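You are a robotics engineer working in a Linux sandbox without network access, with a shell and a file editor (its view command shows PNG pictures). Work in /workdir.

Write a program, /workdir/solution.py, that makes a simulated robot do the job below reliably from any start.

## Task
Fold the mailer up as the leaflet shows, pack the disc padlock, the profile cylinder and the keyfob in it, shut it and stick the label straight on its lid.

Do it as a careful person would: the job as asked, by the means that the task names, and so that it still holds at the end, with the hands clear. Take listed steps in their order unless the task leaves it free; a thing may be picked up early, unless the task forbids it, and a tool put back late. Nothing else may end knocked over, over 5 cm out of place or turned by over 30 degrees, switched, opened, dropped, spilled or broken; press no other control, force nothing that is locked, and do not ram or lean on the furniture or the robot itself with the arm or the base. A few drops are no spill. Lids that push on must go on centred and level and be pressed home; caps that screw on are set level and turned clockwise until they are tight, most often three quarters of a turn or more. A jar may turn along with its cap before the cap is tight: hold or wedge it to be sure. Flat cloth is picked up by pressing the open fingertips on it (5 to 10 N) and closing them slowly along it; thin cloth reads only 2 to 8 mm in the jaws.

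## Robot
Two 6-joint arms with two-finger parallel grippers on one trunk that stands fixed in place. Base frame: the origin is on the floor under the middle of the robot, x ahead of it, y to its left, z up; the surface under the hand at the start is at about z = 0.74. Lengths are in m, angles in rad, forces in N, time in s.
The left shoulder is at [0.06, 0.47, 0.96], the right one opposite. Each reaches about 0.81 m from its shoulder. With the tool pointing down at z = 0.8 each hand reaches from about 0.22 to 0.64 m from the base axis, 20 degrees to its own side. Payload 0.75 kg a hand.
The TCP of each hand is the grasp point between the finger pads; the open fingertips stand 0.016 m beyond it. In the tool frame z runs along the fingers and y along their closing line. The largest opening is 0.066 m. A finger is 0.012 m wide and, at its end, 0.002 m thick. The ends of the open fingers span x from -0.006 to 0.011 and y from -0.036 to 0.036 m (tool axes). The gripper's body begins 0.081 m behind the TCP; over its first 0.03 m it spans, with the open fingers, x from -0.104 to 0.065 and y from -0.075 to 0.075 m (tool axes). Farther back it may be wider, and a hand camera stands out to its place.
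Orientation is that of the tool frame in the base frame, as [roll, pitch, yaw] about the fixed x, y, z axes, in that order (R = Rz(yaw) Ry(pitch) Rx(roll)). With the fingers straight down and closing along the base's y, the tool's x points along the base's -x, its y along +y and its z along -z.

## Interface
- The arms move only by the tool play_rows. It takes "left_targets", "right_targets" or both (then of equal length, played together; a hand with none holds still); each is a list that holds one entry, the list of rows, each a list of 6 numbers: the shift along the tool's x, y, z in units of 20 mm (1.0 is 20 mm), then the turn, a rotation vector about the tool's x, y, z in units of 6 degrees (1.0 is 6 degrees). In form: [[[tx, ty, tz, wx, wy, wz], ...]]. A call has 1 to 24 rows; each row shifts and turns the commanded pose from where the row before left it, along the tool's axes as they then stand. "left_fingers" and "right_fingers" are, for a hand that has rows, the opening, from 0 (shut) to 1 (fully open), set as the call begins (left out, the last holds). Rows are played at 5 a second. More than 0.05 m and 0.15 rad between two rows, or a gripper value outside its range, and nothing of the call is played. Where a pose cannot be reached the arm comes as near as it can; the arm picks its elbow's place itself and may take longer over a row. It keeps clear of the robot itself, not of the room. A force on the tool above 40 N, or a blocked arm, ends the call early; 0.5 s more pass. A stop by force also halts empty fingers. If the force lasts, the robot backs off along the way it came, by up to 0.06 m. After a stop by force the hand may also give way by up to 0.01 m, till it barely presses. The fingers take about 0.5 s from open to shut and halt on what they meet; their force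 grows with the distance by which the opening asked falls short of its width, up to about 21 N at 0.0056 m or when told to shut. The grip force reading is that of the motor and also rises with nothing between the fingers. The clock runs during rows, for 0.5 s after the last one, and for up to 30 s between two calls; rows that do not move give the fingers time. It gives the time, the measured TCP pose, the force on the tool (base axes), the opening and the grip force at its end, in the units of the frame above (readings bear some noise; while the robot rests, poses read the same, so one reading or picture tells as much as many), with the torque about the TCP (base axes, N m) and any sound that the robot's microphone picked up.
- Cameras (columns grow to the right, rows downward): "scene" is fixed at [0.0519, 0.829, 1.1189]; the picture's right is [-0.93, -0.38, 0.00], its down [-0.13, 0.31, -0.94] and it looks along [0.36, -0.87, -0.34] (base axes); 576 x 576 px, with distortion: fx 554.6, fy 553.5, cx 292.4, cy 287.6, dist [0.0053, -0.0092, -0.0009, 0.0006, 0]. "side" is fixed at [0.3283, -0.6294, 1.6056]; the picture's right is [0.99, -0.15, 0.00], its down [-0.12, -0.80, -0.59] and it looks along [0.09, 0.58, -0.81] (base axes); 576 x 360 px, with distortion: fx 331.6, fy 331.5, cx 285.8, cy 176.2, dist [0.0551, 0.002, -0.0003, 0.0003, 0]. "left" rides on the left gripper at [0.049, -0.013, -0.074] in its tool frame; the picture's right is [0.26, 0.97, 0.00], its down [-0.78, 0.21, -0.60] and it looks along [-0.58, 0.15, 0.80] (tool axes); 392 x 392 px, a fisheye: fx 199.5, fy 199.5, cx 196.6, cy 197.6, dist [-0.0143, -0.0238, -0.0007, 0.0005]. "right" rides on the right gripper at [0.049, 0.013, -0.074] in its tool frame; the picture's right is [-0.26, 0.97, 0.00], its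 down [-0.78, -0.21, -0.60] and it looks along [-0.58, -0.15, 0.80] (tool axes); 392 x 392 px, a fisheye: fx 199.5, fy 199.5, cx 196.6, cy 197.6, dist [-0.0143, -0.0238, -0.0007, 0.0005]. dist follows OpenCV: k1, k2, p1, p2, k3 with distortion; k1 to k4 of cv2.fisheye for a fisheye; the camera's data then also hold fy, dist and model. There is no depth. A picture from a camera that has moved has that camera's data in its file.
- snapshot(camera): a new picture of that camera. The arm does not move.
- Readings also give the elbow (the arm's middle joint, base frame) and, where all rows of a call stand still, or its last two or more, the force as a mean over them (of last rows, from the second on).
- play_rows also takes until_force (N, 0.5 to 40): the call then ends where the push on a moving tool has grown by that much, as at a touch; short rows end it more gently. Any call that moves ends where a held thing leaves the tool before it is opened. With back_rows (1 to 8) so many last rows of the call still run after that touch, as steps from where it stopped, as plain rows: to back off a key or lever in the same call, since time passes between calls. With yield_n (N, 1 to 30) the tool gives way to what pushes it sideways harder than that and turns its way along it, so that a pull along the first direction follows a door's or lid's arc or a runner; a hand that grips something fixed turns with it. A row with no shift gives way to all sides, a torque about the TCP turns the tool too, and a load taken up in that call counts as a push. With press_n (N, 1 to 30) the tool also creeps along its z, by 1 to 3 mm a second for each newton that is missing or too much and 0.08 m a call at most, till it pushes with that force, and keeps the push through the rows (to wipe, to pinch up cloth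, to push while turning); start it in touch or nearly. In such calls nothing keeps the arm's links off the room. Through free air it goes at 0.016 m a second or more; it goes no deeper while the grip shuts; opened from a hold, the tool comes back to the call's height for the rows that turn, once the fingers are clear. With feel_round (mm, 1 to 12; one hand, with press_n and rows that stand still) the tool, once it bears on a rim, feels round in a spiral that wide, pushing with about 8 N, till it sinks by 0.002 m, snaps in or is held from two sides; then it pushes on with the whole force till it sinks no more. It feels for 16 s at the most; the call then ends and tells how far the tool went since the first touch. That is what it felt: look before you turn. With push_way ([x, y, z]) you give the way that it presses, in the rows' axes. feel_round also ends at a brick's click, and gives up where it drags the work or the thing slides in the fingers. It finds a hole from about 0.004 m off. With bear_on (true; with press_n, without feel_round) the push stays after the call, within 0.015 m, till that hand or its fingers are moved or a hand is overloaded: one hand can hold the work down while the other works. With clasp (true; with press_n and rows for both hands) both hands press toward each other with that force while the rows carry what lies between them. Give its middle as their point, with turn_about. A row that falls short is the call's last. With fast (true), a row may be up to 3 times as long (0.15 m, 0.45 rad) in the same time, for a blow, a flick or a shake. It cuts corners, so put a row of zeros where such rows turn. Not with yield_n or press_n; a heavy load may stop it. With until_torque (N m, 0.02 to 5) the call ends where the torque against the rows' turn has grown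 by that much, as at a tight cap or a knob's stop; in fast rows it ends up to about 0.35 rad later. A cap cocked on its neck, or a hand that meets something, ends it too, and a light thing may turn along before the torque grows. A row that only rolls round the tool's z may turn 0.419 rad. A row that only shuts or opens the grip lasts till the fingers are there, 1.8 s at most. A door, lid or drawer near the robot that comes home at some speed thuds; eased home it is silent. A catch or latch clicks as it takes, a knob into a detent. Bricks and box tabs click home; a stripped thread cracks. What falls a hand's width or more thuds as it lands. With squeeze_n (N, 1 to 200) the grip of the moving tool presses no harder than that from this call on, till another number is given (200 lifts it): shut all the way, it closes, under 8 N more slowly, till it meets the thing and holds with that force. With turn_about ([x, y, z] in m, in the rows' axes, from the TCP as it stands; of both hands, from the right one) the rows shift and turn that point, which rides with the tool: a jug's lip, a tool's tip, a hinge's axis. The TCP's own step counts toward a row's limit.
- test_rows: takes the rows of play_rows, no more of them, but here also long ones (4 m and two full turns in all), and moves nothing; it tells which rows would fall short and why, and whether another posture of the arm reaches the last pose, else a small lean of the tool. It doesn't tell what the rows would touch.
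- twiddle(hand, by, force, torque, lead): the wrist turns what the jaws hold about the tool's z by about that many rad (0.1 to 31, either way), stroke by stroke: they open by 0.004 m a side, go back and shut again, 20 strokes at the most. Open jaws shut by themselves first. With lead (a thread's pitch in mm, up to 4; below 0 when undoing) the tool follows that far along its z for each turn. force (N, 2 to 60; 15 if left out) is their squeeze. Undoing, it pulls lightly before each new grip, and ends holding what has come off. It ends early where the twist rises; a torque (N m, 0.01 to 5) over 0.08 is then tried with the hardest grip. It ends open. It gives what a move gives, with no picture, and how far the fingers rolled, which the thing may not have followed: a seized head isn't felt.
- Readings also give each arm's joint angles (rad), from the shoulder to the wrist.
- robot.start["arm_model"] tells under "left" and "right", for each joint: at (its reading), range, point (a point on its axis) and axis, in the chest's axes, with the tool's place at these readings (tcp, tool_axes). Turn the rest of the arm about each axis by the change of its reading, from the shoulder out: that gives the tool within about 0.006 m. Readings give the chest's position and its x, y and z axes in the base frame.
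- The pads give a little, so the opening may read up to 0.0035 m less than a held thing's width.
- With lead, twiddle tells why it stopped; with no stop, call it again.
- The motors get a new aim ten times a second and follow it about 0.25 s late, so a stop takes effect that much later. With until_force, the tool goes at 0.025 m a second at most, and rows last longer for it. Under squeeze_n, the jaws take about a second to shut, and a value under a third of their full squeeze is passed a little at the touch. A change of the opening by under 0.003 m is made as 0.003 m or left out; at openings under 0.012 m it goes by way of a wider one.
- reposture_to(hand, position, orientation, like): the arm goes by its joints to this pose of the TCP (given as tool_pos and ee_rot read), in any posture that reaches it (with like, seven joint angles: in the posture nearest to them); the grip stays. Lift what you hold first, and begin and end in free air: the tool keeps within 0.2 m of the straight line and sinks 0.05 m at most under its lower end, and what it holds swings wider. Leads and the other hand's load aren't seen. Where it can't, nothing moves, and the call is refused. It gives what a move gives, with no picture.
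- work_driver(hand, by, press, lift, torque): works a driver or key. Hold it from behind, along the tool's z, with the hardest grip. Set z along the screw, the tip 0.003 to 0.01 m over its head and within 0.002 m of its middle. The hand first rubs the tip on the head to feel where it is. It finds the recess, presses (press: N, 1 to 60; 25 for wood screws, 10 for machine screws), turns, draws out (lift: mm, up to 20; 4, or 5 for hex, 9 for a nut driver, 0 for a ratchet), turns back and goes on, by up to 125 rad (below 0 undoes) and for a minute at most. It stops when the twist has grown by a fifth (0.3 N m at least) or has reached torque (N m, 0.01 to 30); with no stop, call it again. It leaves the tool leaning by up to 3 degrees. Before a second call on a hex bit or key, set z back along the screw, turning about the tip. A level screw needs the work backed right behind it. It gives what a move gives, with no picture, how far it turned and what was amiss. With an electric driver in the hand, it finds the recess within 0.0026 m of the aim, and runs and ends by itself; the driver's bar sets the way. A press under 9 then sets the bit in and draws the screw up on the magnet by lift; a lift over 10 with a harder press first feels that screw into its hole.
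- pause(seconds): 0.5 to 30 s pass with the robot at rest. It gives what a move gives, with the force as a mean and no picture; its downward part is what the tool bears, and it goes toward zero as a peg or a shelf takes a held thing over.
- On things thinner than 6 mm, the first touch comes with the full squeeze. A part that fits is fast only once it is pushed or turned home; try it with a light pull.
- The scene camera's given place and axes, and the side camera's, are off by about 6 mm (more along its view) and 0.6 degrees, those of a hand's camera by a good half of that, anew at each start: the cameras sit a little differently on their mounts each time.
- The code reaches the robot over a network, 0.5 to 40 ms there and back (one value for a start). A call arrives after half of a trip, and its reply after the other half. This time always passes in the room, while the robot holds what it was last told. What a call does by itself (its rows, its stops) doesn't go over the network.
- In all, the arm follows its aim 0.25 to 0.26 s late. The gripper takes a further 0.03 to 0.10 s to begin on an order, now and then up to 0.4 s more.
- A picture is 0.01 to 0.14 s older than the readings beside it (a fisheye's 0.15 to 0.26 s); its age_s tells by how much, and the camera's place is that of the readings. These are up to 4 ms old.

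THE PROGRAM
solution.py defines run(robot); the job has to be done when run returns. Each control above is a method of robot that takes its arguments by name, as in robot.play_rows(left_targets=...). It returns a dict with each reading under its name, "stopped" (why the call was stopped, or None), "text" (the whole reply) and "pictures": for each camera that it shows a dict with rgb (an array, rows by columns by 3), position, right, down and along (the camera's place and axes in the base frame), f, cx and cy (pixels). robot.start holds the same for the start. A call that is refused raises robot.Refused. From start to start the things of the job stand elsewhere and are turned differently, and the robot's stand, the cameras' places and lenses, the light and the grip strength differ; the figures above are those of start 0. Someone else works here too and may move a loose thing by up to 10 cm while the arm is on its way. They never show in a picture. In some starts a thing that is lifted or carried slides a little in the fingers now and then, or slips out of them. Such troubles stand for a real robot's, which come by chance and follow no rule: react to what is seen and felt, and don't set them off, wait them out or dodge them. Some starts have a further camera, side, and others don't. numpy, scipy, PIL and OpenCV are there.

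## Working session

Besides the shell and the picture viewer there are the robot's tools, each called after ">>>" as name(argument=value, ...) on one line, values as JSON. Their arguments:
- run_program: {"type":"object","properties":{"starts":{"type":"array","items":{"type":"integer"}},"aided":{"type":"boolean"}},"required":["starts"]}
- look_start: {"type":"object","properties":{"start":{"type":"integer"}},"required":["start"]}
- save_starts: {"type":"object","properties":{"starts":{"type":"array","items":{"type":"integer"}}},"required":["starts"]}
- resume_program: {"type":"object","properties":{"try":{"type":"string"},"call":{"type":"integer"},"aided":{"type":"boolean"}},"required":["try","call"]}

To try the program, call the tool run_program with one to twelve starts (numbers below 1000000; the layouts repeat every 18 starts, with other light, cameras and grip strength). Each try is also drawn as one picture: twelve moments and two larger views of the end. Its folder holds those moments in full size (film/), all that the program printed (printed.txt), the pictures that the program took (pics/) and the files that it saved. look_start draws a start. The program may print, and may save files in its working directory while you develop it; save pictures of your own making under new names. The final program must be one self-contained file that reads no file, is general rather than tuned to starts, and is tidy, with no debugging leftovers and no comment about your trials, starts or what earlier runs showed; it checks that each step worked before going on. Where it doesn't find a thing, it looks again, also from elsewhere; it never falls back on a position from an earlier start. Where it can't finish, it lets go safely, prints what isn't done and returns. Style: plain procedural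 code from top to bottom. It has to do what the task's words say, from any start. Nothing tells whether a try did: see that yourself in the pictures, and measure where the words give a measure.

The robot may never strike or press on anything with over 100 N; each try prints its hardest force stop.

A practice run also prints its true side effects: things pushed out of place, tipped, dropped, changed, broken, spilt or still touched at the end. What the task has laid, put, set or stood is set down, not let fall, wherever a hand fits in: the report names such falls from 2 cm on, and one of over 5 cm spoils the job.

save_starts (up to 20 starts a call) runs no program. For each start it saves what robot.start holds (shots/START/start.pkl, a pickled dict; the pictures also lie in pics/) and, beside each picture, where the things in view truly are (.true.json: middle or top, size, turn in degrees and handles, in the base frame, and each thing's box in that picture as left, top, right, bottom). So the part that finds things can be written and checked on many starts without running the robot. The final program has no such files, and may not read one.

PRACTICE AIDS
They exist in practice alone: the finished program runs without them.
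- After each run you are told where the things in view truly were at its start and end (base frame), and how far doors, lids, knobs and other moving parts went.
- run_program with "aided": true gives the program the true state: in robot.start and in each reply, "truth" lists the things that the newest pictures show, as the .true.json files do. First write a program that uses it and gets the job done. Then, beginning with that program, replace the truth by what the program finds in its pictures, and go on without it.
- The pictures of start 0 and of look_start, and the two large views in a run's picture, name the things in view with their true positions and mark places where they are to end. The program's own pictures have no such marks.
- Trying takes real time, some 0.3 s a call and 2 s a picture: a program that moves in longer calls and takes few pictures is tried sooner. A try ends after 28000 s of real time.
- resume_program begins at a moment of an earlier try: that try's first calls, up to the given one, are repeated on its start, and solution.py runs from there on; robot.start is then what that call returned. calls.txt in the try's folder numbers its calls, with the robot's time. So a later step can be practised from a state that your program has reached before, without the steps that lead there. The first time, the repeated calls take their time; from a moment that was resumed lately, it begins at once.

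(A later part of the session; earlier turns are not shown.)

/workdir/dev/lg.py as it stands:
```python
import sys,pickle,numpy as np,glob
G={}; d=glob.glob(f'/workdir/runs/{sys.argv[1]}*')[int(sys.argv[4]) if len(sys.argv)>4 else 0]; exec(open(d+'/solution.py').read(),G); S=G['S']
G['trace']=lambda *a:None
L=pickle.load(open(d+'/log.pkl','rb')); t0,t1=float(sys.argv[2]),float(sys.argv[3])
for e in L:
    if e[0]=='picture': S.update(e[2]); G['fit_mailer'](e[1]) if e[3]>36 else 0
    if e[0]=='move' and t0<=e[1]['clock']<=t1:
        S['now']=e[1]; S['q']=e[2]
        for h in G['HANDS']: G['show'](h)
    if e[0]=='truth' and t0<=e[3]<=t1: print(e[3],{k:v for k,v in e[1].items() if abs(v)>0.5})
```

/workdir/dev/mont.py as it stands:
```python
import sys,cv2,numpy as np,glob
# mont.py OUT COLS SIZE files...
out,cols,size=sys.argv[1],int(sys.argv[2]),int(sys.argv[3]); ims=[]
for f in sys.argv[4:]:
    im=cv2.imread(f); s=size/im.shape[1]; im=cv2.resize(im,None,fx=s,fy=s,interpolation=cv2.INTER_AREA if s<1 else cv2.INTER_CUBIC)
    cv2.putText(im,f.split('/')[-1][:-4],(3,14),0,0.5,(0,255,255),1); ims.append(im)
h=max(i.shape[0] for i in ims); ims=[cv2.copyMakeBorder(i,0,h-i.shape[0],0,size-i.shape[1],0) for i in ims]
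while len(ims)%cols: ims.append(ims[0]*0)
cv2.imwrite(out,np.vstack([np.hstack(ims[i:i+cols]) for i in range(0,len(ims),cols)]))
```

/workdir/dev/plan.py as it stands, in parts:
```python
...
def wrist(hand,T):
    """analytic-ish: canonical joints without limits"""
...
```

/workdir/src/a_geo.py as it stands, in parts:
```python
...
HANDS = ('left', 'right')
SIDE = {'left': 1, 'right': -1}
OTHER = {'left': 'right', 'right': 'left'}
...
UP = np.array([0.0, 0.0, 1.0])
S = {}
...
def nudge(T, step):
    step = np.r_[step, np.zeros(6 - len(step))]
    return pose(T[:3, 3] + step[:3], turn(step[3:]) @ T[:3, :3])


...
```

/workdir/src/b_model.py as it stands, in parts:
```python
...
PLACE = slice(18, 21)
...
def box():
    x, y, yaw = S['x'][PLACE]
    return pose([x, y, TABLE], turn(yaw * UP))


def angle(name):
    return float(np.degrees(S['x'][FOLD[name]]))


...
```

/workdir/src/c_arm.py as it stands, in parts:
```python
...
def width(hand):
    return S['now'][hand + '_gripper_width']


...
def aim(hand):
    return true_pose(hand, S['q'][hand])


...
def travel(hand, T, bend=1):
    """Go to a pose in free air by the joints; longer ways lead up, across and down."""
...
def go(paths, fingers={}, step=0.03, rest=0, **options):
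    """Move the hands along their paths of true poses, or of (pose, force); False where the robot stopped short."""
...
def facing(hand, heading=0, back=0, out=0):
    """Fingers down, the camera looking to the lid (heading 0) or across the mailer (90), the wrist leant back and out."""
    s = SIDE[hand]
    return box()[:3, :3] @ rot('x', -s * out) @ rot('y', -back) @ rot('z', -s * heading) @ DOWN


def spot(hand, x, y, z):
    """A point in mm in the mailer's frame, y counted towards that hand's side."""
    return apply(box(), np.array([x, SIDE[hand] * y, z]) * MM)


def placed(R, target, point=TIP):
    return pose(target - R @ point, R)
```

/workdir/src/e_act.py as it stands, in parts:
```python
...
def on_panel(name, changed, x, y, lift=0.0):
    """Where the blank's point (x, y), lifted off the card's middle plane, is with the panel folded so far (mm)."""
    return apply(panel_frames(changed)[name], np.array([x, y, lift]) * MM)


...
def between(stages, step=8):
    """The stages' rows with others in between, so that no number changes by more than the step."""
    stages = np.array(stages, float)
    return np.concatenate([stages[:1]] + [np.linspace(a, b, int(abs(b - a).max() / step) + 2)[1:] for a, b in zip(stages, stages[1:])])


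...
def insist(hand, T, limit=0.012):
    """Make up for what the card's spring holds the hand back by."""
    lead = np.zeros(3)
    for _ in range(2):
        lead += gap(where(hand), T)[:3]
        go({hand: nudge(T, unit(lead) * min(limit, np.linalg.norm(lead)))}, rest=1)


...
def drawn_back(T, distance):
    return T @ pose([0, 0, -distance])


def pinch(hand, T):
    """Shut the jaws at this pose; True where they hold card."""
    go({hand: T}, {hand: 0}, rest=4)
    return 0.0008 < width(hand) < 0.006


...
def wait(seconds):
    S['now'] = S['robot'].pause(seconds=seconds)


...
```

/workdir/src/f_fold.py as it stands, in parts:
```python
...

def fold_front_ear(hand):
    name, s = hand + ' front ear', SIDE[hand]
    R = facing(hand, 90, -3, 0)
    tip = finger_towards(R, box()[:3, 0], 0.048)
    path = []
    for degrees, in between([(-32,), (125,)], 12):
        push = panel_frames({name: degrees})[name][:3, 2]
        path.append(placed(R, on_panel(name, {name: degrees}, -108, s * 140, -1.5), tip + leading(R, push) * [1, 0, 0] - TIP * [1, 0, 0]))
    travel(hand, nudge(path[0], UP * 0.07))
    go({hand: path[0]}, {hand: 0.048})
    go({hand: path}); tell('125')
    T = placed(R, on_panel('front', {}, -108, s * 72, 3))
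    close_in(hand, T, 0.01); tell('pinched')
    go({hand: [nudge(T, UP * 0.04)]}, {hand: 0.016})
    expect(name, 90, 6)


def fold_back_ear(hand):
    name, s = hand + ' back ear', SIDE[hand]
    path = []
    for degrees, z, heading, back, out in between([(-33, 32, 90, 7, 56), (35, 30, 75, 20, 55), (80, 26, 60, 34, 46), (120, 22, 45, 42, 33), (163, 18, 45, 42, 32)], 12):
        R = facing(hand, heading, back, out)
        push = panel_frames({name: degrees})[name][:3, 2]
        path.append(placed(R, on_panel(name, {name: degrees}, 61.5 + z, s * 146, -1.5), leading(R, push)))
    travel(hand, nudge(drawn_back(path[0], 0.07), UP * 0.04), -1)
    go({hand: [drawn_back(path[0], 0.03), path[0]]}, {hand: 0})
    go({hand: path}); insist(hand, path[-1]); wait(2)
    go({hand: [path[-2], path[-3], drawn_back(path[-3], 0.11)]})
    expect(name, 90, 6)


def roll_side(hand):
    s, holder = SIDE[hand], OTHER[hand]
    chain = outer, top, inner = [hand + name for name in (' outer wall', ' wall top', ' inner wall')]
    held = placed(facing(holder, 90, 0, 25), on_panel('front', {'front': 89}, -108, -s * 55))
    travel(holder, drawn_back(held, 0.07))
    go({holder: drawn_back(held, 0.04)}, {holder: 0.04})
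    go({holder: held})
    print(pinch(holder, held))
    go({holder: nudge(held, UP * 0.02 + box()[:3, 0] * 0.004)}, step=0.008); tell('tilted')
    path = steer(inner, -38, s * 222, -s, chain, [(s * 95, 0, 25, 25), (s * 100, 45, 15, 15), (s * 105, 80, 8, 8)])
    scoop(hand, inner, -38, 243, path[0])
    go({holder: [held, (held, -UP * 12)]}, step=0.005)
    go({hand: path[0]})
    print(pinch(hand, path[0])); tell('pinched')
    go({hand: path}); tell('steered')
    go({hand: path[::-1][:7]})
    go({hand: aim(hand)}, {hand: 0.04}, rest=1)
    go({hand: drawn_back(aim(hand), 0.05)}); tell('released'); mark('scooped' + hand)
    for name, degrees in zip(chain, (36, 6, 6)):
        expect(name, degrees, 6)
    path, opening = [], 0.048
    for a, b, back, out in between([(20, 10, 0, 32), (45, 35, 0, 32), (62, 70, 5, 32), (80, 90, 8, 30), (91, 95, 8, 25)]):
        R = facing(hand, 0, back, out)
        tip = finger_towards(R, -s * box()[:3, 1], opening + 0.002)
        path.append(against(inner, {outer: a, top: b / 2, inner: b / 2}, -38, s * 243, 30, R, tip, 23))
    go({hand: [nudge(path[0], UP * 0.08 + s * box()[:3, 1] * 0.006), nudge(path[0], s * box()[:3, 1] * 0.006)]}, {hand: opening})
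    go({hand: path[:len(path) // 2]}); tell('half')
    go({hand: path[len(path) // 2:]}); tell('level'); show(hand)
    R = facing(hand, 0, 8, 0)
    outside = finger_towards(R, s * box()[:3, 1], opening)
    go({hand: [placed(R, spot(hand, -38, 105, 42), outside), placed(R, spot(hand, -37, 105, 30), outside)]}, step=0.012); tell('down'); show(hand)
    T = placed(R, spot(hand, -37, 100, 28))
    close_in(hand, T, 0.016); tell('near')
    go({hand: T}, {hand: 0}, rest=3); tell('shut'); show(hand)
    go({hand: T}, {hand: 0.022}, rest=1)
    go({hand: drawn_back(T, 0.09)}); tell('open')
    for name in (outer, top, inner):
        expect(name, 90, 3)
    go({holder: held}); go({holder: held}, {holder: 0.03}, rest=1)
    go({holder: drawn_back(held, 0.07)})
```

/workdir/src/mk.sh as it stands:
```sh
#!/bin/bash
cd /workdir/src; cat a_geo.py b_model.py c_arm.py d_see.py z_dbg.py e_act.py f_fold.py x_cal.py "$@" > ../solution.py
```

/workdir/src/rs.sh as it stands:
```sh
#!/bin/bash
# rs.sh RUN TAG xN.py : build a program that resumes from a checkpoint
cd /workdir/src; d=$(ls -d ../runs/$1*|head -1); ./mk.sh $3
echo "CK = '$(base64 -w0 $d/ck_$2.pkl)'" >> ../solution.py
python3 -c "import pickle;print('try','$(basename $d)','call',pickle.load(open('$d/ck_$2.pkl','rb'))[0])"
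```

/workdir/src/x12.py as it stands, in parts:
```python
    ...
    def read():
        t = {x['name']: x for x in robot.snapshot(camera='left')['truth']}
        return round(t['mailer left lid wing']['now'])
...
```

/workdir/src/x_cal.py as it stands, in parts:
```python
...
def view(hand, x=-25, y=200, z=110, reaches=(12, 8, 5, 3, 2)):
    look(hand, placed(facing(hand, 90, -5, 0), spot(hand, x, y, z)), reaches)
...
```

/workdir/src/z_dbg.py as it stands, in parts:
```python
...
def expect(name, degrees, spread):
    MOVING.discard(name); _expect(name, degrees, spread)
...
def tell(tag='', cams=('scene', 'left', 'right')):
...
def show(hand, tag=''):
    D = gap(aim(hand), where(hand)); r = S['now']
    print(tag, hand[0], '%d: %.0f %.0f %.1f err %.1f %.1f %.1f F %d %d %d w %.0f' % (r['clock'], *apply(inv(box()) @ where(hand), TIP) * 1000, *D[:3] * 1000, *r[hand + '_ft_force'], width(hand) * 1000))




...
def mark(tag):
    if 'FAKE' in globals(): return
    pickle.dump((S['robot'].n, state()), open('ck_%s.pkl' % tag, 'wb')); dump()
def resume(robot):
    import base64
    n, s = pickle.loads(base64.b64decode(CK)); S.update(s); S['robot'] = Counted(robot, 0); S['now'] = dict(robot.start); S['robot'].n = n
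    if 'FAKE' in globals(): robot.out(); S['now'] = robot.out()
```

>>> resume_program(try="036_start12", call=229, aided=true)

```text
start 12: the program ran to its end; ended at 536 s after 166 calls; force stops 1, the hardest at 40 N; side effects: none; picture: runs/037_start12/film.png
truly, at the start (base frame, m): mailer middle [0.336, 0.004, 0.741], turned -64.0 degrees; disc padlock middle [0.687, 0.405, 0.749], turned -6.0 degrees; mailer inside top [0.34, 0.006, 0.743], turned -64.0 degrees; profile cylinder middle [0.541, 0.304, 0.748], turned 146.0 degrees; keyfob middle [0.681, 0.216, 0.748], turned 13.0 degrees; label middle [0.5, -0.33, 0.815], turned -95.0 degrees; mailer right outer wall middle [0.396, -0.119, 0.741], turned to 0.0 degrees (shut 90.0, open 0.0); mailer front wall middle [0.251, -0.038, 0.741], turned to 0.0 degrees (shut 90.0, open 0.0); mailer left lid wing middle [0.454, 0.192, 0.741], turned to 0.0 degrees (shut 90.0, open 0.0); mailer back wall middle [0.422, 0.046, 0.741], turned to -0.0 degrees (shut 90.0, open 0.0); mailer right front ear middle [0.308, -0.152, 0.741], turned to -0.0 degrees (shut 90.0, open 0.0); mailer right wall top middle [0.412, -0.152, 0.741], turned to 0.0 degrees (shut 90.0, open 0.0); mailer right back ear middle [0.476, -0.07, 0.741], turned to 0.0 degrees (shut 90.0, open 0.0); mailer left back ear middle [0.364, 0.159, 0.741], turned to 0.0 degrees (shut 90.0, open 0.0); mailer right inner wall middle [0.428, -0.185, 0.741], turned to 0.0 degrees (shut 90.0, open 0.0); mailer left outer wall middle [0.276, 0.127, 0.741], turned to 0.0 degrees (shut 90.0, open 0.0)
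truly, at the end (base frame, m): mailer middle [0.404, 0.079, 0.741], turned -91.0 degrees; disc padlock middle [0.687, 0.405, 0.749], turned -6.0 degrees; mailer inside top [0.408, 0.079, 0.743], turned -91.0 degrees; profile cylinder middle [0.541, 0.304, 0.748], turned 146.0 degrees; keyfob middle [0.681, 0.216, 0.748], turned 13.0 degrees; label middle [0.5, -0.33, 0.815], turned -95.0 degrees; mailer left inner wall middle [0.408, 0.274, 0.772], turned to 9.3 degrees (shut 90.0, open 0.0); mailer right front ear middle [0.336, -0.048, 0.774], turned to -6.3 degrees (shut 90.0, open 0.0); mailer left front ear middle [0.343, 0.207, 0.774], turned to -1.2 degrees (shut 90.0, open 0.0); mailer left wall top middle [0.407, 0.252, 0.744], turned to 43.0 degrees (shut 90.0, open 0.0); mailer right inner wall middle [0.401, -0.131, 0.744], turned to 1.1 degrees (shut 90.0, open 0.0); mailer right wall top middle [0.401, -0.095, 0.742], turned to 1.1 degrees (shut 90.0, open 0.0); mailer right outer wall middle [0.402, -0.058, 0.742], turned to 0.4 degrees (shut 90.0, open 0.0); mailer right lid wing middle [0.497, -0.04, 0.865], turned to 0.1 degrees (shut 90.0, open 0.0); mailer left outer wall middle [0.407, 0.216, 0.742], turned to 0.1 degrees (shut 90.0, open 0.0); mailer right back ear middle [0.447, -0.02, 0.78], turned to 93.3 degrees (shut 90.0, open 0.0)
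truly, parts that move: mailer right outer wall turns from 90 (shut) to 0 (open) degrees: 0 at the start, -5.3 to 5.2 on the way, 0.4 at the end; mailer front wall turns from 90 (shut) to 0 (open) degrees: 0 at the start, 0 to 119.9 on the way, 87.7 at the end; mailer left lid wing turns from 90 (shut) to 0 (open) degrees: 0 at the start, -26.9 to 50.1 on the way, 4.3 at the end; mailer back wall turns from 90 (shut) to 0 (open) degrees: -0 at the start, -0 to 84.9 on the way, 74 at the end; mailer right front ear turns from 90 (shut) to 0 (open) degrees: -0 at the start, -24.6 to 1.2 on the way, -6.3 at the end; mailer right wall top turns from 90 (shut) to 0 (open) degrees: 0 at the start, -0.3 to 3.7 on the way, 1.1 at the end; mailer right back ear turns from 90 (shut) to 0 (open) degrees: 0 at the start, -19.1 to 162.4 on the way, 93.3 at the end; mailer left back ear turns from 90 (shut) to 0 (open) degrees: 0 at the start, -10.1 to 160.9 on the way, 92.6 at the end
look right 0.81 [0.399 0.082 0.017] back=75 front=88 lid=11 LBE=96 LFE=-7 LW=-2 RBE=91 RFE=-11
look left 0.85 [0.399 0.085 0.016] back=74 front=88 lid=6 LBE=91 LFE=-6 RBE=96 RFE=-10
125 t408 (5 0 -2 tilt 0) back=76 front=117 LBE=93 RBE=93 RFE=-11
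pinched t414 (5 0 -2 tilt 0) back=76 front=97 LBE=93 RBE=93 RFE=-11
front ear t415 (5 0 -2 tilt 0) back=76 front=88 LBE=93 RBE=93 RFE=-11
125 t441 (6 0 -2 tilt 0) back=77 front=120 LBE=93 RBE=93 RFE=-3
pinched t446 (6 0 -2 tilt 0) back=77 front=101 LBE=93 RBE=93 RFE=-3
front ear t447 (6 0 -2 tilt 0) back=77 front=88 LBE=93 LW=4 RBE=93 RFE=-3
look right 0.71 [ 0.409  0.08  -0.018] back=75 front=88 lid=4 LBE=94 LFE=92 LW=2 RBE=91 RFE=90
look left 0.74 [ 0.409  0.082 -0.02 ] back=75 front=88 lid=3 LBE=89 LFE=92 LW=2 RBE=96 RFE=96
True
tilted t476 (-2 0 0 tilt 9) back=75 front=81 LBE=93 RBE=93 RFE=-3
True
pinched t491 (-3 -1 0 tilt 0) back=75 front=89 LWT=22 LIW=24 LBE=93 RBE=93 RFE=-3
steered t495 (8 -7 -3 tilt 12) back=75 front=100 LOW=2 LWT=87 LIW=9 LBE=93 ROW=5 RBE=93 RFE=-6
released t499 (-2 -8 0 tilt 0) back=74 front=90 LWT=43 LIW=9 LW=4 RBE=93 RFE=-6
half t503 (-2 -8 0 tilt 0) back=74 front=90 LWT=43 LIW=9 LBE=93 RBE=93 RFE=-6
level t506 (-2 -8 0 tilt 0) back=74 front=90 LWT=43 LIW=9 LBE=93 LW=4 RBE=93 RFE=-6
 l 506: -38 84 58.1 err -0.0 0.4 -1.4 F -6 4 2 w 48
down t507 (-2 -8 0 tilt 0) back=74 front=90 LWT=43 LIW=9 LBE=93 RBE=93 RFE=-6
 l 507: -38 83 29.3 err -0.9 2.0 -0.7 F -6 6 3 w 48
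near t512 (-2 -8 0 tilt 0) back=74 front=90 LWT=43 LIW=9 LBE=93 RBE=93 RFE=-6
shut t514 (-2 -8 0 tilt 0) back=74 front=90 LWT=43 LIW=9 LBE=93 RBE=93 RFE=-6
 l 514: -37 102 28.9 err -0.2 1.6 0.9 F 3 -4 -5 w 0
open t517 (-2 -8 0 tilt 0) back=74 front=90 LIW=9 LBE=93 LW=4 RBE=93 RFE=-6
look right 0.57 [ 0.408  0.075 -0.022] back=74 front=88 lid=4 LOW=91 LWT=89 LIW=90 LBE=89 LFE=92 LW=2 RBE=91 RFE=94
look left 0.31 [0.406 0.076 0.016] back=76 front=92 lid=4 LOW=88 LWT=90 LIW=89 LBE=90 LFE=92 LW=2 RBE=94 RFE=93
```

```bash
cd /workdir/src; python3 - <<'E'
s=open('f_fold.py').read()
a=s.index('def fold_front_ear'); b=s.index('def fold_back_ear')
s=s[:a]+'''def grip_front(hand, degrees):
    """Pinch the front wall from above and press the mailer to the table by it."""
    R = facing(hand, 90, 0, 35)
    found, held = (placed(R, on_panel('front', {'front': a}, -108, SIDE[hand] * 50)) for a in (angle('front'), degrees))
    travel(hand, drawn_back(found, 0.07))
    go({hand: drawn_back(found, 0.04)}, {hand: 0.04})
    go({hand: found})
    if not pinch(hand, found):
        return False
    go({hand: [held, (held, -UP * 14)]})
    return True


def release(hand, opening=0.03):
    T = aim(hand)
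    go({hand: T})
    go({hand: T}, {hand: opening}, rest=1)
    go({hand: drawn_back(T, 0.07)})


def fold_front_ear(hand):
    name, R = hand + ' front ear', facing(hand, 0, 5, 12)
    path = [placed(R, on_panel(name, {'front': 85, name: degrees}, -118, SIDE[hand] * 138, -12) - UP * 0.008)
            for degrees, in between([(-25,), (168,)], 12)]
    travel(hand, nudge(path[0], UP * 0.07))
    go({hand: nudge(path[0], UP * 0.03)}, {hand: 0})
    go({hand: path[:9]}); tell('mid')
    go({hand: path[9:]}); tell('end'); show(hand)
    insist(hand, path[-1])
    wait(2); tell('insisted')
    go({hand: path[::-1][:8] + [nudge(path[-9], UP * 0.06)]})
    expect(name, 90, 6)


'''+s[b:]
a=s.index("    held = placed(facing(holder"); b=s.index("    go({holder: nudge(held")
s=s[:a]+"    print(grip_front(holder, 88)); held = aim(holder)\n"+s[b:]
s=s.replace('''    go({holder: held}); go({holder: held}, {holder: 0.03}, rest=1)
    go({holder: drawn_back(held, 0.07)})
''','''    release(holder)
''')
open('f_fold.py','w').write(s)
E
cat > x15.py <<'E'
def run(robot):
    resume(robot)
    view('right'); view('left')
    for hand in HANDS:
        print(grip_front(OTHER[hand], 85))
        fold_front_ear(hand)
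        release(OTHER[hand]); A = tell('front ear')
        view(hand)
    mark('fears')
    if A.get('left front ear', 0) < 70: return
    roll_side('left')
    if 'FAKE' in globals(): roll_side('right')
    view('right'); view('left'); mark('left')
E
./rs.sh 036 front x15.py;  python3 fake.py 12 | grep -v '^--' | grep -v True
```

```text
try 036_start12 call 229
   91.0 CLOSE feeder right -7 [ -38. -228.   36.]
   100.7 CLOSE feeder right -6 [ -38. -205.   39.]
calls 164 time 123.0
```

>>> resume_program(try="036_start12", call=229, aided=true)

```text
start 12: the program ran to its end; ended at 554 s after 181 calls; force stops 0; side effects: none; picture: runs/038_start12/film.png
truly, at the start (base frame, m): mailer middle [0.336, 0.004, 0.741], turned -64.0 degrees; disc padlock middle [0.687, 0.405, 0.749], turned -6.0 degrees; mailer inside top [0.34, 0.006, 0.743], turned -64.0 degrees; profile cylinder middle [0.541, 0.304, 0.748], turned 146.0 degrees; keyfob middle [0.681, 0.216, 0.748], turned 13.0 degrees; label middle [0.5, -0.33, 0.815], turned -95.0 degrees; mailer right outer wall middle [0.396, -0.119, 0.741], turned to 0.0 degrees (shut 90.0, open 0.0); mailer front wall middle [0.251, -0.038, 0.741], turned to 0.0 degrees (shut 90.0, open 0.0); mailer left lid wing middle [0.454, 0.192, 0.741], turned to 0.0 degrees (shut 90.0, open 0.0); mailer back wall middle [0.422, 0.046, 0.741], turned to -0.0 degrees (shut 90.0, open 0.0); mailer right front ear middle [0.308, -0.152, 0.741], turned to -0.0 degrees (shut 90.0, open 0.0); mailer right wall top middle [0.412, -0.152, 0.741], turned to 0.0 degrees (shut 90.0, open 0.0); mailer right back ear middle [0.476, -0.07, 0.741], turned to 0.0 degrees (shut 90.0, open 0.0); mailer left back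 ear middle [0.364, 0.159, 0.741], turned to 0.0 degrees (shut 90.0, open 0.0); mailer right inner wall middle [0.428, -0.185, 0.741], turned to 0.0 degrees (shut 90.0, open 0.0); mailer left outer wall middle [0.276, 0.127, 0.741], turned to 0.0 degrees (shut 90.0, open 0.0)
truly, at the end (base frame, m): mailer middle [0.38, 0.089, 0.741], turned -87.0 degrees; disc padlock middle [0.687, 0.405, 0.749], turned -6.0 degrees; mailer inside top [0.384, 0.089, 0.743], turned -87.0 degrees; profile cylinder middle [0.541, 0.304, 0.748], turned 146.0 degrees; keyfob middle [0.681, 0.216, 0.748], turned 13.0 degrees; label middle [0.5, -0.33, 0.815], turned -95.0 degrees; mailer left wall top middle [0.373, 0.236, 0.796], turned to 28.4 degrees (shut 90.0, open 0.0); mailer left inner wall middle [0.375, 0.209, 0.819], turned to 66.4 degrees (shut 90.0, open 0.0); mailer left outer wall middle [0.374, 0.214, 0.767], turned to 50.2 degrees (shut 90.0, open 0.0); mailer right inner wall middle [0.39, -0.121, 0.743], turned to 0.9 degrees (shut 90.0, open 0.0); mailer right wall top middle [0.388, -0.085, 0.742], turned to -0.1 degrees (shut 90.0, open 0.0); mailer left front ear middle [0.341, 0.186, 0.775], turned to 93.1 degrees (shut 90.0, open 0.0); mailer left lid wing middle [0.459, 0.21, 0.867], turned to 4.2 degrees (shut 90.0, open 0.0); mailer right lid wing middle [0.472, -0.024, 0.867], turned to 0.1 degrees (shut 90.0, open 0.0); mailer right front ear middle [0.349, -0.009, 0.775], turned to 98.0 degrees (shut 90.0, open 0.0); mailer right outer wall middle [0.386, -0.048, 0.742], turned to 0.4 degrees (shut 90.0, open 0.0)
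truly, parts that move: mailer right outer wall turns from 90 (shut) to 0 (open) degrees: 0 at the start, 0 to 1.8 on the way, 0.4 at the end; mailer front wall turns from 90 (shut) to 0 (open) degrees: 0 at the start, 0 to 92.2 on the way, 88.2 at the end; mailer left lid wing turns from 90 (shut) to 0 (open) degrees: 0 at the start, 0 to 4.3 on the way, 4.2 at the end; mailer back wall turns from 90 (shut) to 0 (open) degrees: -0 at the start, -0 to 78.2 on the way, 77.5 at the end; mailer right front ear turns from 90 (shut) to 0 (open) degrees: -0 at the start, -11.4 to 172 on the way, 98 at the end; mailer right wall top turns from 90 (shut) to 0 (open) degrees: 0 at the start, -0.1 to 0 on the way, -0.1 at the end; mailer right back ear turns from 90 (shut) to 0 (open) degrees: 0 at the start, 0 to 93.4 on the way, 93.3 at the end; mailer left back ear turns from 90 (shut) to 0 (open) degrees: 0 at the start, 0 to 100.2 on the way, 89.3 at the end
ook right 0.85 [0.399 0.082 0.017] back=75 front=88 lid=8 LBE=95 LFE=-7 RBE=91 RFE=-12
look left 0.86 [0.399 0.085 0.015] back=74 front=88 lid=5 LBE=91 LFE=-6 RBE=97 RFE=-11
True
mid t410 (-8 0 1 tilt 0) back=74 front=88 LBE=93 LFE=53 LW=4 RBE=93 RFE=-11
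end t413 (-8 0 1 tilt 0) back=74 front=88 LBE=93 LFE=154 LW=4 RBE=93 RFE=-11
 l 413: -43 67 52.9 err 4.0 1.3 1.4 F 5 -5 0 w 0
insisted t417 (-8 0 1 tilt 0) back=74 front=88 LBE=93 LFE=163 RBE=93 RFE=-11
front ear t424 (-8 2 0 tilt 0) back=74 front=88 LBE=93 LFE=94 LW=4 RBE=93 RFE=-11
look left 0.78 [0.395 0.085 0.008] back=74 front=89 lid=4 LBE=90 LFE=92 RBE=98 RFE=-11
True
mid t455 (-6 6 3 tilt 0) back=75 front=90 LBE=93 LFE=94 RBE=93 RFE=53
end t457 (-6 6 3 tilt 0) back=74 front=90 LBE=93 LFE=94 RBE=93 RFE=163
 r 457: -41 -68 51.7 err 5.7 -2.3 0.2 F -4 -10 2 w 0
insisted t462 (-6 6 3 tilt 0) back=74 front=89 LBE=93 LFE=94 RBE=93 RFE=170
front ear t469 (-10 3 2 tilt 0) back=74 front=88 LBE=93 LFE=94 LW=4 RBE=93 RFE=98
look right 0.81 [0.389 0.084 0.022] back=74 front=89 lid=5 LBE=94 LFE=92 RBE=91 RFE=93
True
tilted t491 (-3 3 0 tilt 8) back=74 front=82 LBE=93 LFE=94 RBE=93 RFE=98
True
pinched t507 (-4 3 0 tilt 0) back=75 front=89 LOW=9 LWT=15 LIW=23 LBE=93 LFE=94 RBE=93 RFE=98
steered t511 (-1 1 -2 tilt 5) back=77 front=92 LOW=80 LWT=5 LIW=10 LBE=93 LFE=94 LW=4 ROW=2 RBE=93 RFE=98
released t516 (-4 3 1 tilt 0) back=74 front=89 LOW=37 LWT=3 LIW=9 LFE=94 RBE=93 RFE=98
half t520 (-4 3 1 tilt 0) back=74 front=89 LOW=66 LWT=6 LIW=11 LBE=93 LFE=94 LW=4 RBE=93 RFE=98
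level t522 (-4 3 0 tilt 0) back=77 front=89 LOW=91 LWT=58 LIW=35 LBE=100 LFE=98 LW=4 RBE=93 RFE=98
 l 522: -34 84 61.6 err 3.9 0.5 2.1 F -4 7 5 w 48
down t524 (-4 3 0 tilt 0) back=75 front=88 LOW=91 LWT=35 LIW=98 LBE=93 LFE=98 RBE=93 RFE=98
 l 524: -34 81 36.6 err 2.9 -0.4 6.7 F -1 3 12 w 49
near t529 (-5 3 0 tilt 0) back=77 front=89 LOW=90 LWT=34 LIW=113 LBE=89 LFE=94 RBE=93 RFE=98
shut t531 (-5 3 1 tilt 0) back=77 front=89 LOW=90 LWT=36 LIW=114 LBE=89 LFE=94 RBE=93 RFE=98
 l 531: -34 91 36.2 err 2.9 -8.4 8.2 F 3 -6 -2 w 28
   ! 535.1 stopped in row 3 (left hand): the held thing left the tool; the commanded pose is now the measured one []
open t535 (-9 5 2 tilt 0) back=78 front=89 LOW=50 LWT=28 LIW=66 LFE=93 LW=4 RBE=93 RFE=98
look right 0.64 [0.384 0.086 0.037] back=77 front=88 lid=6 LOW=96 LWT=89 LIW=90 LBE=92 LFE=93 LW=3 RBE=91 RFE=97
look left 0.63 [0.382 0.101 0.032] back=76 front=90 lid=6 LOW=97 LWT=88 LIW=89 LBE=92 LFE=88 LW=2 RBE=93 RFE=96
```

```bash
cd /workdir/src; python3 - <<'E'
s=open('f_fold.py').read()
s=s.replace('''def release(hand''','''def grip_side(hand):
    """Pinch the back ear, or the wall that is rolled over it, pull the back wall upright and press the mailer down."""
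    name, R = hand + ' back ear', facing(hand, 180, 28, 8)
    path = [placed(R, on_panel(name, {'back': a, name: 90}, 106, SIDE[hand] * 138)) for a in np.linspace(angle('back'), 91, 4)]
    travel(hand, drawn_back(path[0], 0.07))
    go({hand: drawn_back(path[0], 0.04)}, {hand: 0.04})
    go({hand: path[0]})
    if not pinch(hand, path[0]):
        return False
    go({hand: path[1:] + [(path[-1], -UP * 12)]})
    expect('back', 90, 2)
    return True


def release(hand''')
s=s.replace("def roll_side(hand):","def start_side(hand):")
s=s.replace('''tell('released'); mark('scooped' + hand)
    for name, degrees in zip(chain, (36, 6, 6)):
        expect(name, degrees, 6)
''','''tell('released')
    for name, degrees in zip(chain, (37, 4, 8)):
        expect(name, degrees, 6)
    release(holder)


def roll_side(hand):
    s, holder = SIDE[hand], OTHER[hand]
    chain = outer, top, inner = [hand + name for name in (' outer wall', ' wall top', ' inner wall')]
    print(grip_side(holder)); tell('held'); show(holder)
''')
s=s.replace('''    go({hand: [nudge(path[0], UP * 0.08 + s * box()[:3, 1] * 0.006), nudge(path[0], s * box()[:3, 1] * 0.006)]}, {hand: opening})
''','''    ready = nudge(path[0], s * box()[:3, 1] * 0.006)
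    travel(hand, nudge(ready, UP * 0.08 + s * box()[:3, 1] * 0.02))
    go({hand: ready}, {hand: opening})
''')
s=s.replace("go({hand: T}, {hand: 0.022}, rest=1)\n    go({hand: drawn_back(T, 0.09)}); tell('open')","release(hand, width(hand) + 0.014); tell('open')")
s=s.replace('''    insist(hand, path[-1])
    wait(2); tell('insisted')
''','''    wait(2)
''').replace("go({hand: path[:9]}); tell('mid')\n    go({hand: path[9:]}); tell('end'); show(hand)","go({hand: path}); tell('end')").replace("(168,)","(172,)")
open('f_fold.py','w').write(s)
s=open('e_act.py').read()
s=s.replace("return 0.0008 < width(hand) < 0.006","return 0.0008 < width(hand) < 0.013")
open('e_act.py','w').write(s)
E
cat > x15.py <<'E'
def run(robot):
    resume(robot)
    for hand in HANDS:
        start_side(hand); view(hand, -25, 200, 150); mark('started' + hand)
        roll_side(hand)
        view(hand); mark(hand)
        if tell().get(hand + ' outer wall', 0) < 80: break
E
./rs.sh 038 fears x15.py;  python3 fake.py 12 | grep -v '^--' | grep -v True
```

```text
try 038_start12 call 324
   36.1 CLOSE left wing left 2 [-38.  84.  59.]
   37.8 CLOSE lid left 0 [-38.  81.  36.]
   37.8 CLOSE tuck left -1 [-37.  81.  30.]
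   40.6 CLOSE lid left -1 [-37. 100.  28.]
   40.6 CLOSE tuck left -1 [-37. 100.  28.]
   40.6 CLOSE left wing left 0 [-37. 100.  28.]
   48.1 REPOSE tuck left 4 [-47. 100.  97.]
   56.6 CLOSE feeder right -12 [ -38. -228.   36.]
   61.3 CLOSE feeder right -11 [ -38. -205.   39.]
   79.6 CLOSE left outer wall left 3 [ 23. 100.  45.]
   79.6 CLOSE left wall top left 1 [ 23. 100.  45.]
   79.6 CLOSE left inner wall left 2 [ 23. 100.  45.]
   79.6 REPOSE feeder right 9 [ -37. -272.  102.]
   80.7 CLOSE feeder right -20 [ -38. -253.   16.]
   84.7 CLOSE right wing right 2 [-38. -84.  59.]
   86.4 CLOSE lid right 0 [-37. -81.  36.]
   86.4 CLOSE tuck right -1 [-37. -81.  30.]
   94.7 CLOSE left outer wall left 3 [ 23. 100.  45.]
   94.7 CLOSE left wall top left 1 [ 23. 100.  45.]
   94.7 CLOSE left inner wall left 2 [ 23. 100.  45.]
   96.7 REPOSE tuck right 4 [ -47. -100.   97.]
calls 147 time 97.4
```

```bash
cd /workdir/dev; cat > t.py <<'E'
from plan import *
for y0 in (0.085,0.12):
  S['x'][PLACE]=[0.39,y0,0]
  for hand in HANDS:
    for h,b,o,y,z in ((180,0,30,215,60),(180,0,20,215,60),(180,0,20,150,90),(180,0,10,90,70),(180,0,0,85,30),(180,-5,0,100,30),(180,28,8,100,45)):
        q,m=wrist(hand,placed(facing(hand,h,b,o),spot(hand,-28 if b<20 else 23,y,z))); print(y0,hand,(h,b,o,y,z),np.round(q,2),round(m,3))
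E
python3 t.py
```

```text
0.085 left (180, 0, 30, 215, 60) [0.21 0.26 2.28 0.88 0.69 2.62] 0.0
0.085 left (180, 0, 20, 215, 60) [0.31 0.23 2.24 0.58 0.64 2.99] 0.0
0.085 left (180, 0, 20, 150, 90) [ 0.5   0.22  2.12  0.49  0.69 -3.01] 0.0
0.085 left (180, 0, 10, 90, 70) [ 0.71  0.38  1.9   0.19  0.76 -2.56] 0.0
0.085 left (180, 0, 0, 85, 30) [ 0.79  0.53  1.79 -0.    0.82 -2.35] 0.0
0.085 left (180, -5, 0, 100, 30) [ 0.73  0.54  1.77  0.07  0.9  -2.46] 0.0
0.085 left (180, 28, 8, 100, 45) [ 0.81  0.42  2.07 -0.9   0.33 -1.49] 0.0
0.085 right (180, 0, 30, 215, 60) [0.66 0.42 1.99 0.84 0.56 3.11] 0.0
0.085 right (180, 0, 20, 215, 60) [ 0.73  0.43  1.89  0.45  0.63 -2.75] 0.0
0.085 right (180, 0, 20, 150, 90) [ 0.84  0.49  1.66  0.34  0.76 -2.52] 0.0
0.085 right (180, 0, 10, 90, 70) [ 0.96  0.74  1.24  0.12  1.02 -2.23] 0.0
0.085 right (180, 0, 0, 85, 30) [ 1.01  0.93  1.   -0.    1.21 -2.14] 0.0
0.085 right (180, -5, 0, 100, 30) [ 0.96  0.92  1.02  0.07  1.25 -2.2 ] 0.0
0.085 right (180, 28, 8, 100, 45) [ 1.05  0.75  1.42 -0.58  0.69 -1.66] 0.0
0.12 left (180, 0, 30, 215, 60) [0.09 0.25 2.3  0.84 0.73 2.55] 0.0
0.12 left (180, 0, 20, 215, 60) [0.2  0.21 2.27 0.58 0.66 2.88] 0.0
0.12 left (180, 0, 20, 150, 90) [ 0.4   0.18  2.18  0.5   0.71 -3.12] 0.0
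0.12 left (180, 0, 10, 90, 70) [ 0.64  0.32  1.99  0.21  0.73 -2.65] 0.0
0.12 left (180, 0, 0, 85, 30) [ 0.73  0.47  1.9  -0.    0.77 -2.41] 0.0
0.12 left (180, -5, 0, 100, 30) [ 0.67  0.48  1.88  0.07  0.85 -2.52] 0.0
0.12 left (180, 28, 8, 100, 45) [ 0.73  0.37  2.17 -1.    0.27 -1.44] 0.0
0.12 right (180, 0, 30, 215, 60) [ 0.73  0.47  1.89  0.79  0.55 -3.05] 0.0
0.12 right (180, 0, 20, 215, 60) [ 0.79  0.49  1.78  0.4   0.66 -2.65] 0.0
0.12 right (180, 0, 20, 150, 90) [ 0.89  0.57  1.52  0.3   0.8  -2.44] 0.0
0.12 right (180, 0, 10, 90, 70) [ 1.    0.85  1.03  0.1   1.12 -2.18] 0.0
0.12 right (180, 0, 0, 85, 30) [ 1.04  1.08  0.7  -0.    1.36 -2.1 ] 0.0
0.12 right (180, -5, 0, 100, 30) [ 1.    1.06  0.73  0.07  1.39 -2.16] 0.0
0.12 right (180, 28, 8, 100, 45) [ 1.08  0.84  1.23 -0.53  0.78 -1.7 ] 0.0
```

```bash
cd /workdir/src; python3 - <<'E'
s=open('f_fold.py').read()
s=s.replace('''for a, b, back, out in between([(20, 10, 0, 32), (45, 35, 0, 32), (62, 70, 5, 32), (80, 90, 8, 30), (91, 95, 8, 25)]):
        R = facing(hand, 0, back, out)''','''for a, b, heading, out in between([(22, 10, 145, 24), (50, 20, 150, 22), (68, 60, 165, 14), (84, 85, 180, 6), (91, 95, 180, 0)]):
        R = facing(hand, heading, 0, out)''')
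s=s.replace("{outer: a, top: b / 2, inner: b / 2}, -38,","{outer: a, top: b / 2, inner: b / 2}, -28,")
s=s.replace("R = facing(hand, 0, 8, 0)\n    outside","R = facing(hand, 180, 0, 0)\n    outside")
s=s.replace("spot(hand, -38, 105, 42), outside), placed(R, spot(hand, -37, 105, 30)","spot(hand, -28, 106, 42), outside), placed(R, spot(hand, -28, 106, 28)").replace("spot(hand, -37, 100, 28)","spot(hand, -28, 100, 26)")
open('f_fold.py','w').write(s)
E
./rs.sh 038 fears x15.py;  python3 fake.py 12 | grep -v '^--' | grep -v True
```

```text
try 038_start12 call 324
   31.0 UNREACHABLE left [-42. 250.  25.] 0.0036 [ 0.19  0.29  2.38  0.85  0.58 -3.04]
   48.3 REPOSE tuck left 13 [-27.  98. 111.]
   56.8 CLOSE feeder right -12 [ -38. -228.   36.]
   61.5 CLOSE feeder right -11 [ -38. -205.   39.]
   79.8 CLOSE left outer wall left 3 [ 23. 100.  45.]
   79.8 CLOSE left wall top left 1 [ 23. 100.  45.]
   79.8 CLOSE left inner wall left 2 [ 23. 100.  45.]
   80.9 CLOSE feeder right 5 [ -42. -250.   25.]
   95.1 CLOSE left outer wall left 3 [ 23. 100.  45.]
   95.1 CLOSE left wall top left 1 [ 23. 100.  45.]
   95.1 CLOSE left inner wall left 2 [ 23. 100.  45.]
   97.1 REPOSE tuck right 13 [-27. -98. 112.]
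calls 145 time 97.8
```

```bash
cd /workdir/src; sed -i 's/(22, 10, 145, 24), (50, 20, 150, 22)/(25, 10, 135, 22), (50, 20, 145, 20)/' f_fold.py; ./rs.sh 038 fears x15.py;  python3 fake.py 12 | grep -v '^--' | grep -v True | grep -v 'left [oiw]' | grep -v feeder
```

```text
try 038_start12 call 324
   48.3 REPOSE tuck left 13 [-27.  98. 111.]
   97.1 REPOSE tuck right 13 [-27. -98. 112.]
calls 145 time 97.8
```

>>> resume_program(try="038_start12", call=324, aided=true)

```text
start 12: the program ran to its end; ended at 575 s after 110 calls; force stops 0; side effects: none; picture: runs/039_start12/film.png
truly, at the start (base frame, m): mailer middle [0.336, 0.004, 0.741], turned -64.0 degrees; disc padlock middle [0.687, 0.405, 0.749], turned -6.0 degrees; mailer inside top [0.34, 0.006, 0.743], turned -64.0 degrees; profile cylinder middle [0.541, 0.304, 0.748], turned 146.0 degrees; keyfob middle [0.681, 0.216, 0.748], turned 13.0 degrees; label middle [0.5, -0.33, 0.815], turned -95.0 degrees; mailer right outer wall middle [0.396, -0.119, 0.741], turned to 0.0 degrees (shut 90.0, open 0.0); mailer front wall middle [0.251, -0.038, 0.741], turned to 0.0 degrees (shut 90.0, open 0.0); mailer left lid wing middle [0.454, 0.192, 0.741], turned to 0.0 degrees (shut 90.0, open 0.0); mailer back wall middle [0.422, 0.046, 0.741], turned to -0.0 degrees (shut 90.0, open 0.0); mailer right front ear middle [0.308, -0.152, 0.741], turned to -0.0 degrees (shut 90.0, open 0.0); mailer right wall top middle [0.412, -0.152, 0.741], turned to 0.0 degrees (shut 90.0, open 0.0); mailer right back ear middle [0.476, -0.07, 0.741], turned to 0.0 degrees (shut 90.0, open 0.0); mailer left back ear middle [0.364, 0.159, 0.741], turned to 0.0 degrees (shut 90.0, open 0.0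); mailer right inner wall middle [0.428, -0.185, 0.741], turned to 0.0 degrees (shut 90.0, open 0.0); mailer left outer wall middle [0.276, 0.127, 0.741], turned to 0.0 degrees (shut 90.0, open 0.0)
truly, at the end (base frame, m): mailer middle [0.437, 0.112, 0.741], turned -120.0 degrees; disc padlock middle [0.687, 0.405, 0.749], turned -6.0 degrees; mailer inside top [0.441, 0.11, 0.743], turned -120.0 degrees; profile cylinder middle [0.541, 0.304, 0.748], turned 146.0 degrees; keyfob middle [0.681, 0.216, 0.748], turned 13.0 degrees; label middle [0.5, -0.33, 0.815], turned -95.0 degrees; mailer right lid wing middle [0.452, -0.032, 0.867], turned to 0.1 degrees (shut 90.0, open 0.0); mailer right back ear middle [0.42, -0.002, 0.779], turned to 74.8 degrees (shut 90.0, open 0.0); mailer right front ear middle [0.358, 0.047, 0.775], turned to 97.9 degrees (shut 90.0, open 0.0); mailer right outer wall middle [0.368, -0.006, 0.742], turned to 0.4 degrees (shut 90.0, open 0.0); mailer right wall top middle [0.35, -0.038, 0.742], turned to -0.1 degrees (shut 90.0, open 0.0); mailer right inner wall middle [0.331, -0.069, 0.743], turned to 0.9 degrees (shut 90.0, open 0.0); mailer left front ear middle [0.457, 0.215, 0.775], turned to 93.4 degrees (shut 90.0, open 0.0); mailer front wall middle [0.383, 0.144, 0.775], turned to 87.9 degrees (shut 90.0, open 0.0); mailer lid middle [0.511, 0.069, 0.866], turned to 2.4 degrees (shut 90.0, open 0.0); mailer left inner wall middle [0.532, 0.274, 0.806], turned to 8.9 degrees (shut 90.0, open 0.0)
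truly, parts that move: mailer right outer wall turns from 90 (shut) to 0 (open) degrees: 0 at the start, 0 to 2.2 on the way, 0.4 at the end; mailer front wall turns from 90 (shut) to 0 (open) degrees: 0 at the start, 0 to 89.7 on the way, 87.9 at the end; mailer left lid wing turns from 90 (shut) to 0 (open) degrees: 0 at the start, 0 to 4.3 on the way, 4.3 at the end; mailer back wall turns from 90 (shut) to 0 (open) degrees: -0 at the start, -0 to 78.2 on the way, 77.9 at the end; mailer right front ear turns from 90 (shut) to 0 (open) degrees: -0 at the start, -11.4 to 172 on the way, 97.9 at the end; mailer right wall top turns from 90 (shut) to 0 (open) degrees: 0 at the start, -0.1 to 0 on the way, -0.1 at the end; mailer right back ear turns from 90 (shut) to 0 (open) degrees: 0 at the start, 0 to 93.4 on the way, 74.8 at the end; mailer left back ear turns from 90 (shut) to 0 (open) degrees: 0 at the start, 0 to 92.7 on the way, 92.6 at the end
True
tilted t491 (-3 4 0 tilt 8) back=74 front=82 LBE=93 LFE=94 RBE=93 RFE=98
True
pinched t507 (-4 4 1 tilt 0) back=74 front=88 LOW=9 LWT=16 LIW=23 LBE=93 LFE=94 RBE=93 RFE=98
steered t511 (-3 2 0 tilt 0) back=75 front=88 LOW=79 LWT=7 LIW=11 LBE=93 LFE=94 LW=4 RBE=93 RFE=98
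released t515 (-3 2 0 tilt 0) back=74 front=88 LOW=36 LWT=4 LIW=9 LFE=94 RBE=93 RFE=98
look left 0.66 [0.389 0.085 0.005] back=74 front=89 lid=2 LOW=37 LWT=3 LIW=8 LBE=90 LFE=93 RBE=96 RFE=98
True
held t540 (49 27 -29 tilt 2) back=75 front=88 lid=2 LFE=93 RBE=59 RFE=98
 r 540: 29 -103 52.4 err 5.9 -3.2 7.0 F 3 2 8 w 2
half t550 (49 27 -29 tilt 2) back=77 front=88 lid=2 LFE=93 ROW=2 RBE=59 RFE=98
level t552 (49 27 -30 tilt 2) back=77 front=88 lid=2 LFE=93 ROW=2 RBE=59 RFE=98
 l 552: -28 86 70.4 err 0.5 0.5 0.4 F -6 6 0 w 48
down t554 (49 27 -30 tilt 2) back=77 front=88 lid=2 LFE=93 ROW=2 RBE=59 RFE=98
 l 554: -28 83 27.6 err 0.4 1.0 -0.4 F 1 -1 3 w 48
near t558 (49 27 -30 tilt 2) back=78 front=88 lid=2 LFE=93 ROW=2 RBE=59 RFE=98
shut t559 (49 27 -30 tilt 2) back=78 front=88 lid=2 LFE=93 ROW=2 RBE=59 RFE=98
 l 559: -28 101 25.0 err 0.4 0.7 -1.0 F 3 -3 -3 w 0
open t563 (49 27 -30 tilt 2) back=78 front=88 lid=2 LFE=93 ROW=2 RBE=59 RFE=98
look left 0.1 [0.381 0.084 0.015] back=91 front=91 lid=4 LOW=91 LWT=90 LIW=90 LBE=90 LFE=93 RBE=98 RFE=103
 t575 (56 28 -31 tilt 0) back=78 front=88 lid=2 LIW=9 LFE=93 RBE=75 RFE=98
```

```bash
cd /workdir; ls runs/039_start12/film runs/039_start12/pics | tr '\n' ' '; python3 dev/lg.py 039 523 541 2>&1 | grep -v ' l '
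```

```text
runs/039_start12/film: 00_384s.png 01_427s.png 02_450s.png 03_492s.png 04_507s.png 05_516s.png 06_540s.png 07_552s.png 08_554s.png 09_560s.png 10_564s.png 11_575s.png  runs/039_start12/pics: 368_right.json 368_right.png 380_scene.json 380_scene.png 381_left.json 381_left.png 382_right.json 382_right.png 395_scene.json 395_scene.png 396_left.json 396_left.png 397_right.json 397_right.png 399_scene.json 399_scene.png 400_left.json 400_left.png 401_right.json 401_right.png 405_scene.json 405_scene.png 406_left.json 406_left.png 407_right.json 407_right.png 417_left.json 417_left.png 428_scene.json 428_scene.png 429_left.json 429_left.png 430_right.json 430_right.png 438_scene.json 438_scene.png 439_left.json 439_left.png 440_right.json 440_right.png 442_scene.json 442_scene.png 443_left.json 443_left.png 444_right.json 444_right.png 446_scene.json 446_scene.png 447_left.json 447_left.png 448_right.json 448_right.png 453_scene.json 453_scene.png 454_left.json 454_left.png 455_right.json 455_right.png 457_scene.json 457_scene.png 458_left.json 458_left.png 459_right.json 459_right.png 463_scene.json 463_scene.png 464_left.json 464_left.png 465_right.json 465_right.png 475_left.json 475_left.png 476_scene.json 476_scene.png 477_left.json 477_left.png 478_right.json 478_right.png Traceback (most recent call last):
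  File "/workdir/dev/lg.py", line 9, in <module>
    for h in G['HANDS']: G['show'](h)
                         ~~~~~~~~~^^^
  File "<string>", line 704, in show
  File "<string>", line 234, in aim
  File "<string>", line 220, in true_pose
KeyError: 'x'
```

```bash
cd /workdir; sed -i 's/^for e in L:/S.update(next(e[2] for e in L if e[0]=="picture"))\nfor e in L:/' dev/lg.py; python3 dev/lg.py 039 523 541 2>&1 | grep -v '^ l '; p=runs/039_start12/pics; python3 dev/mont.py v/m.jpg 3 480 $p/417_left.png $p/428_scene.png $p/429_left.png $p/430_right.png $p/476_scene.png $p/478_right.png
```

```text
 r 523: -65 -89 106.8 err -1.5 0.9 1.5 F 5 5 -4 w 30
 r 524: -65 -89 107.0 err -1.5 0.8 1.7 F 5 6 -5 w 30
 r 525: -65 -89 107.1 err -1.6 0.7 1.8 F 4 5 -3 w 30
 r 527: -65 -90 107.2 err -1.6 0.6 1.9 F 4 5 -4 w 30
 r 528: -64 -95 172.3 err -2.6 -2.6 67.2 F 1 2 -5 w 30
 r 529: -61 -92 260.0 err 3.2 3.2 87.7 F 0 2 -4 w 30
 r 530: -59 -90 356.8 err 1.6 2.0 96.7 F -2 -3 -4 w 30
 r 532: 7 -114 355.7 err 54.8 -19.7 -4.4 F -6 -12 -6 w 30
 r 533: 6 -112 220.2 err -0.1 2.1 -135.3 F 7 12 0 w 30
 r 534: 5 -112 112.5 err -1.5 -0.1 -107.8 F 0 0 2 w 30
 r 535: 18 -107 91.5 err -0.3 -1.5 1.6 F -4 -7 2 w 40
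 r 536: 38 -102 55.4 err -0.0 -1.7 0.5 F -3 -7 2 w 40
 r 538: 38 -101 54.8 err 0.7 -0.8 -0.1 F -2 -4 2 w 2
 r 540: 29 -103 52.4 err 5.9 -3.2 7.0 F 3 2 8 w 2
540.4 {'right back ear': 59.0, 'right outer wall': 1.5, 'right front ear': 97.9, 'right inner wall': 0.9, 'back': 75.2, 'lid': 2.4, 'front': 88.0, 'left front ear': 93.4}
```

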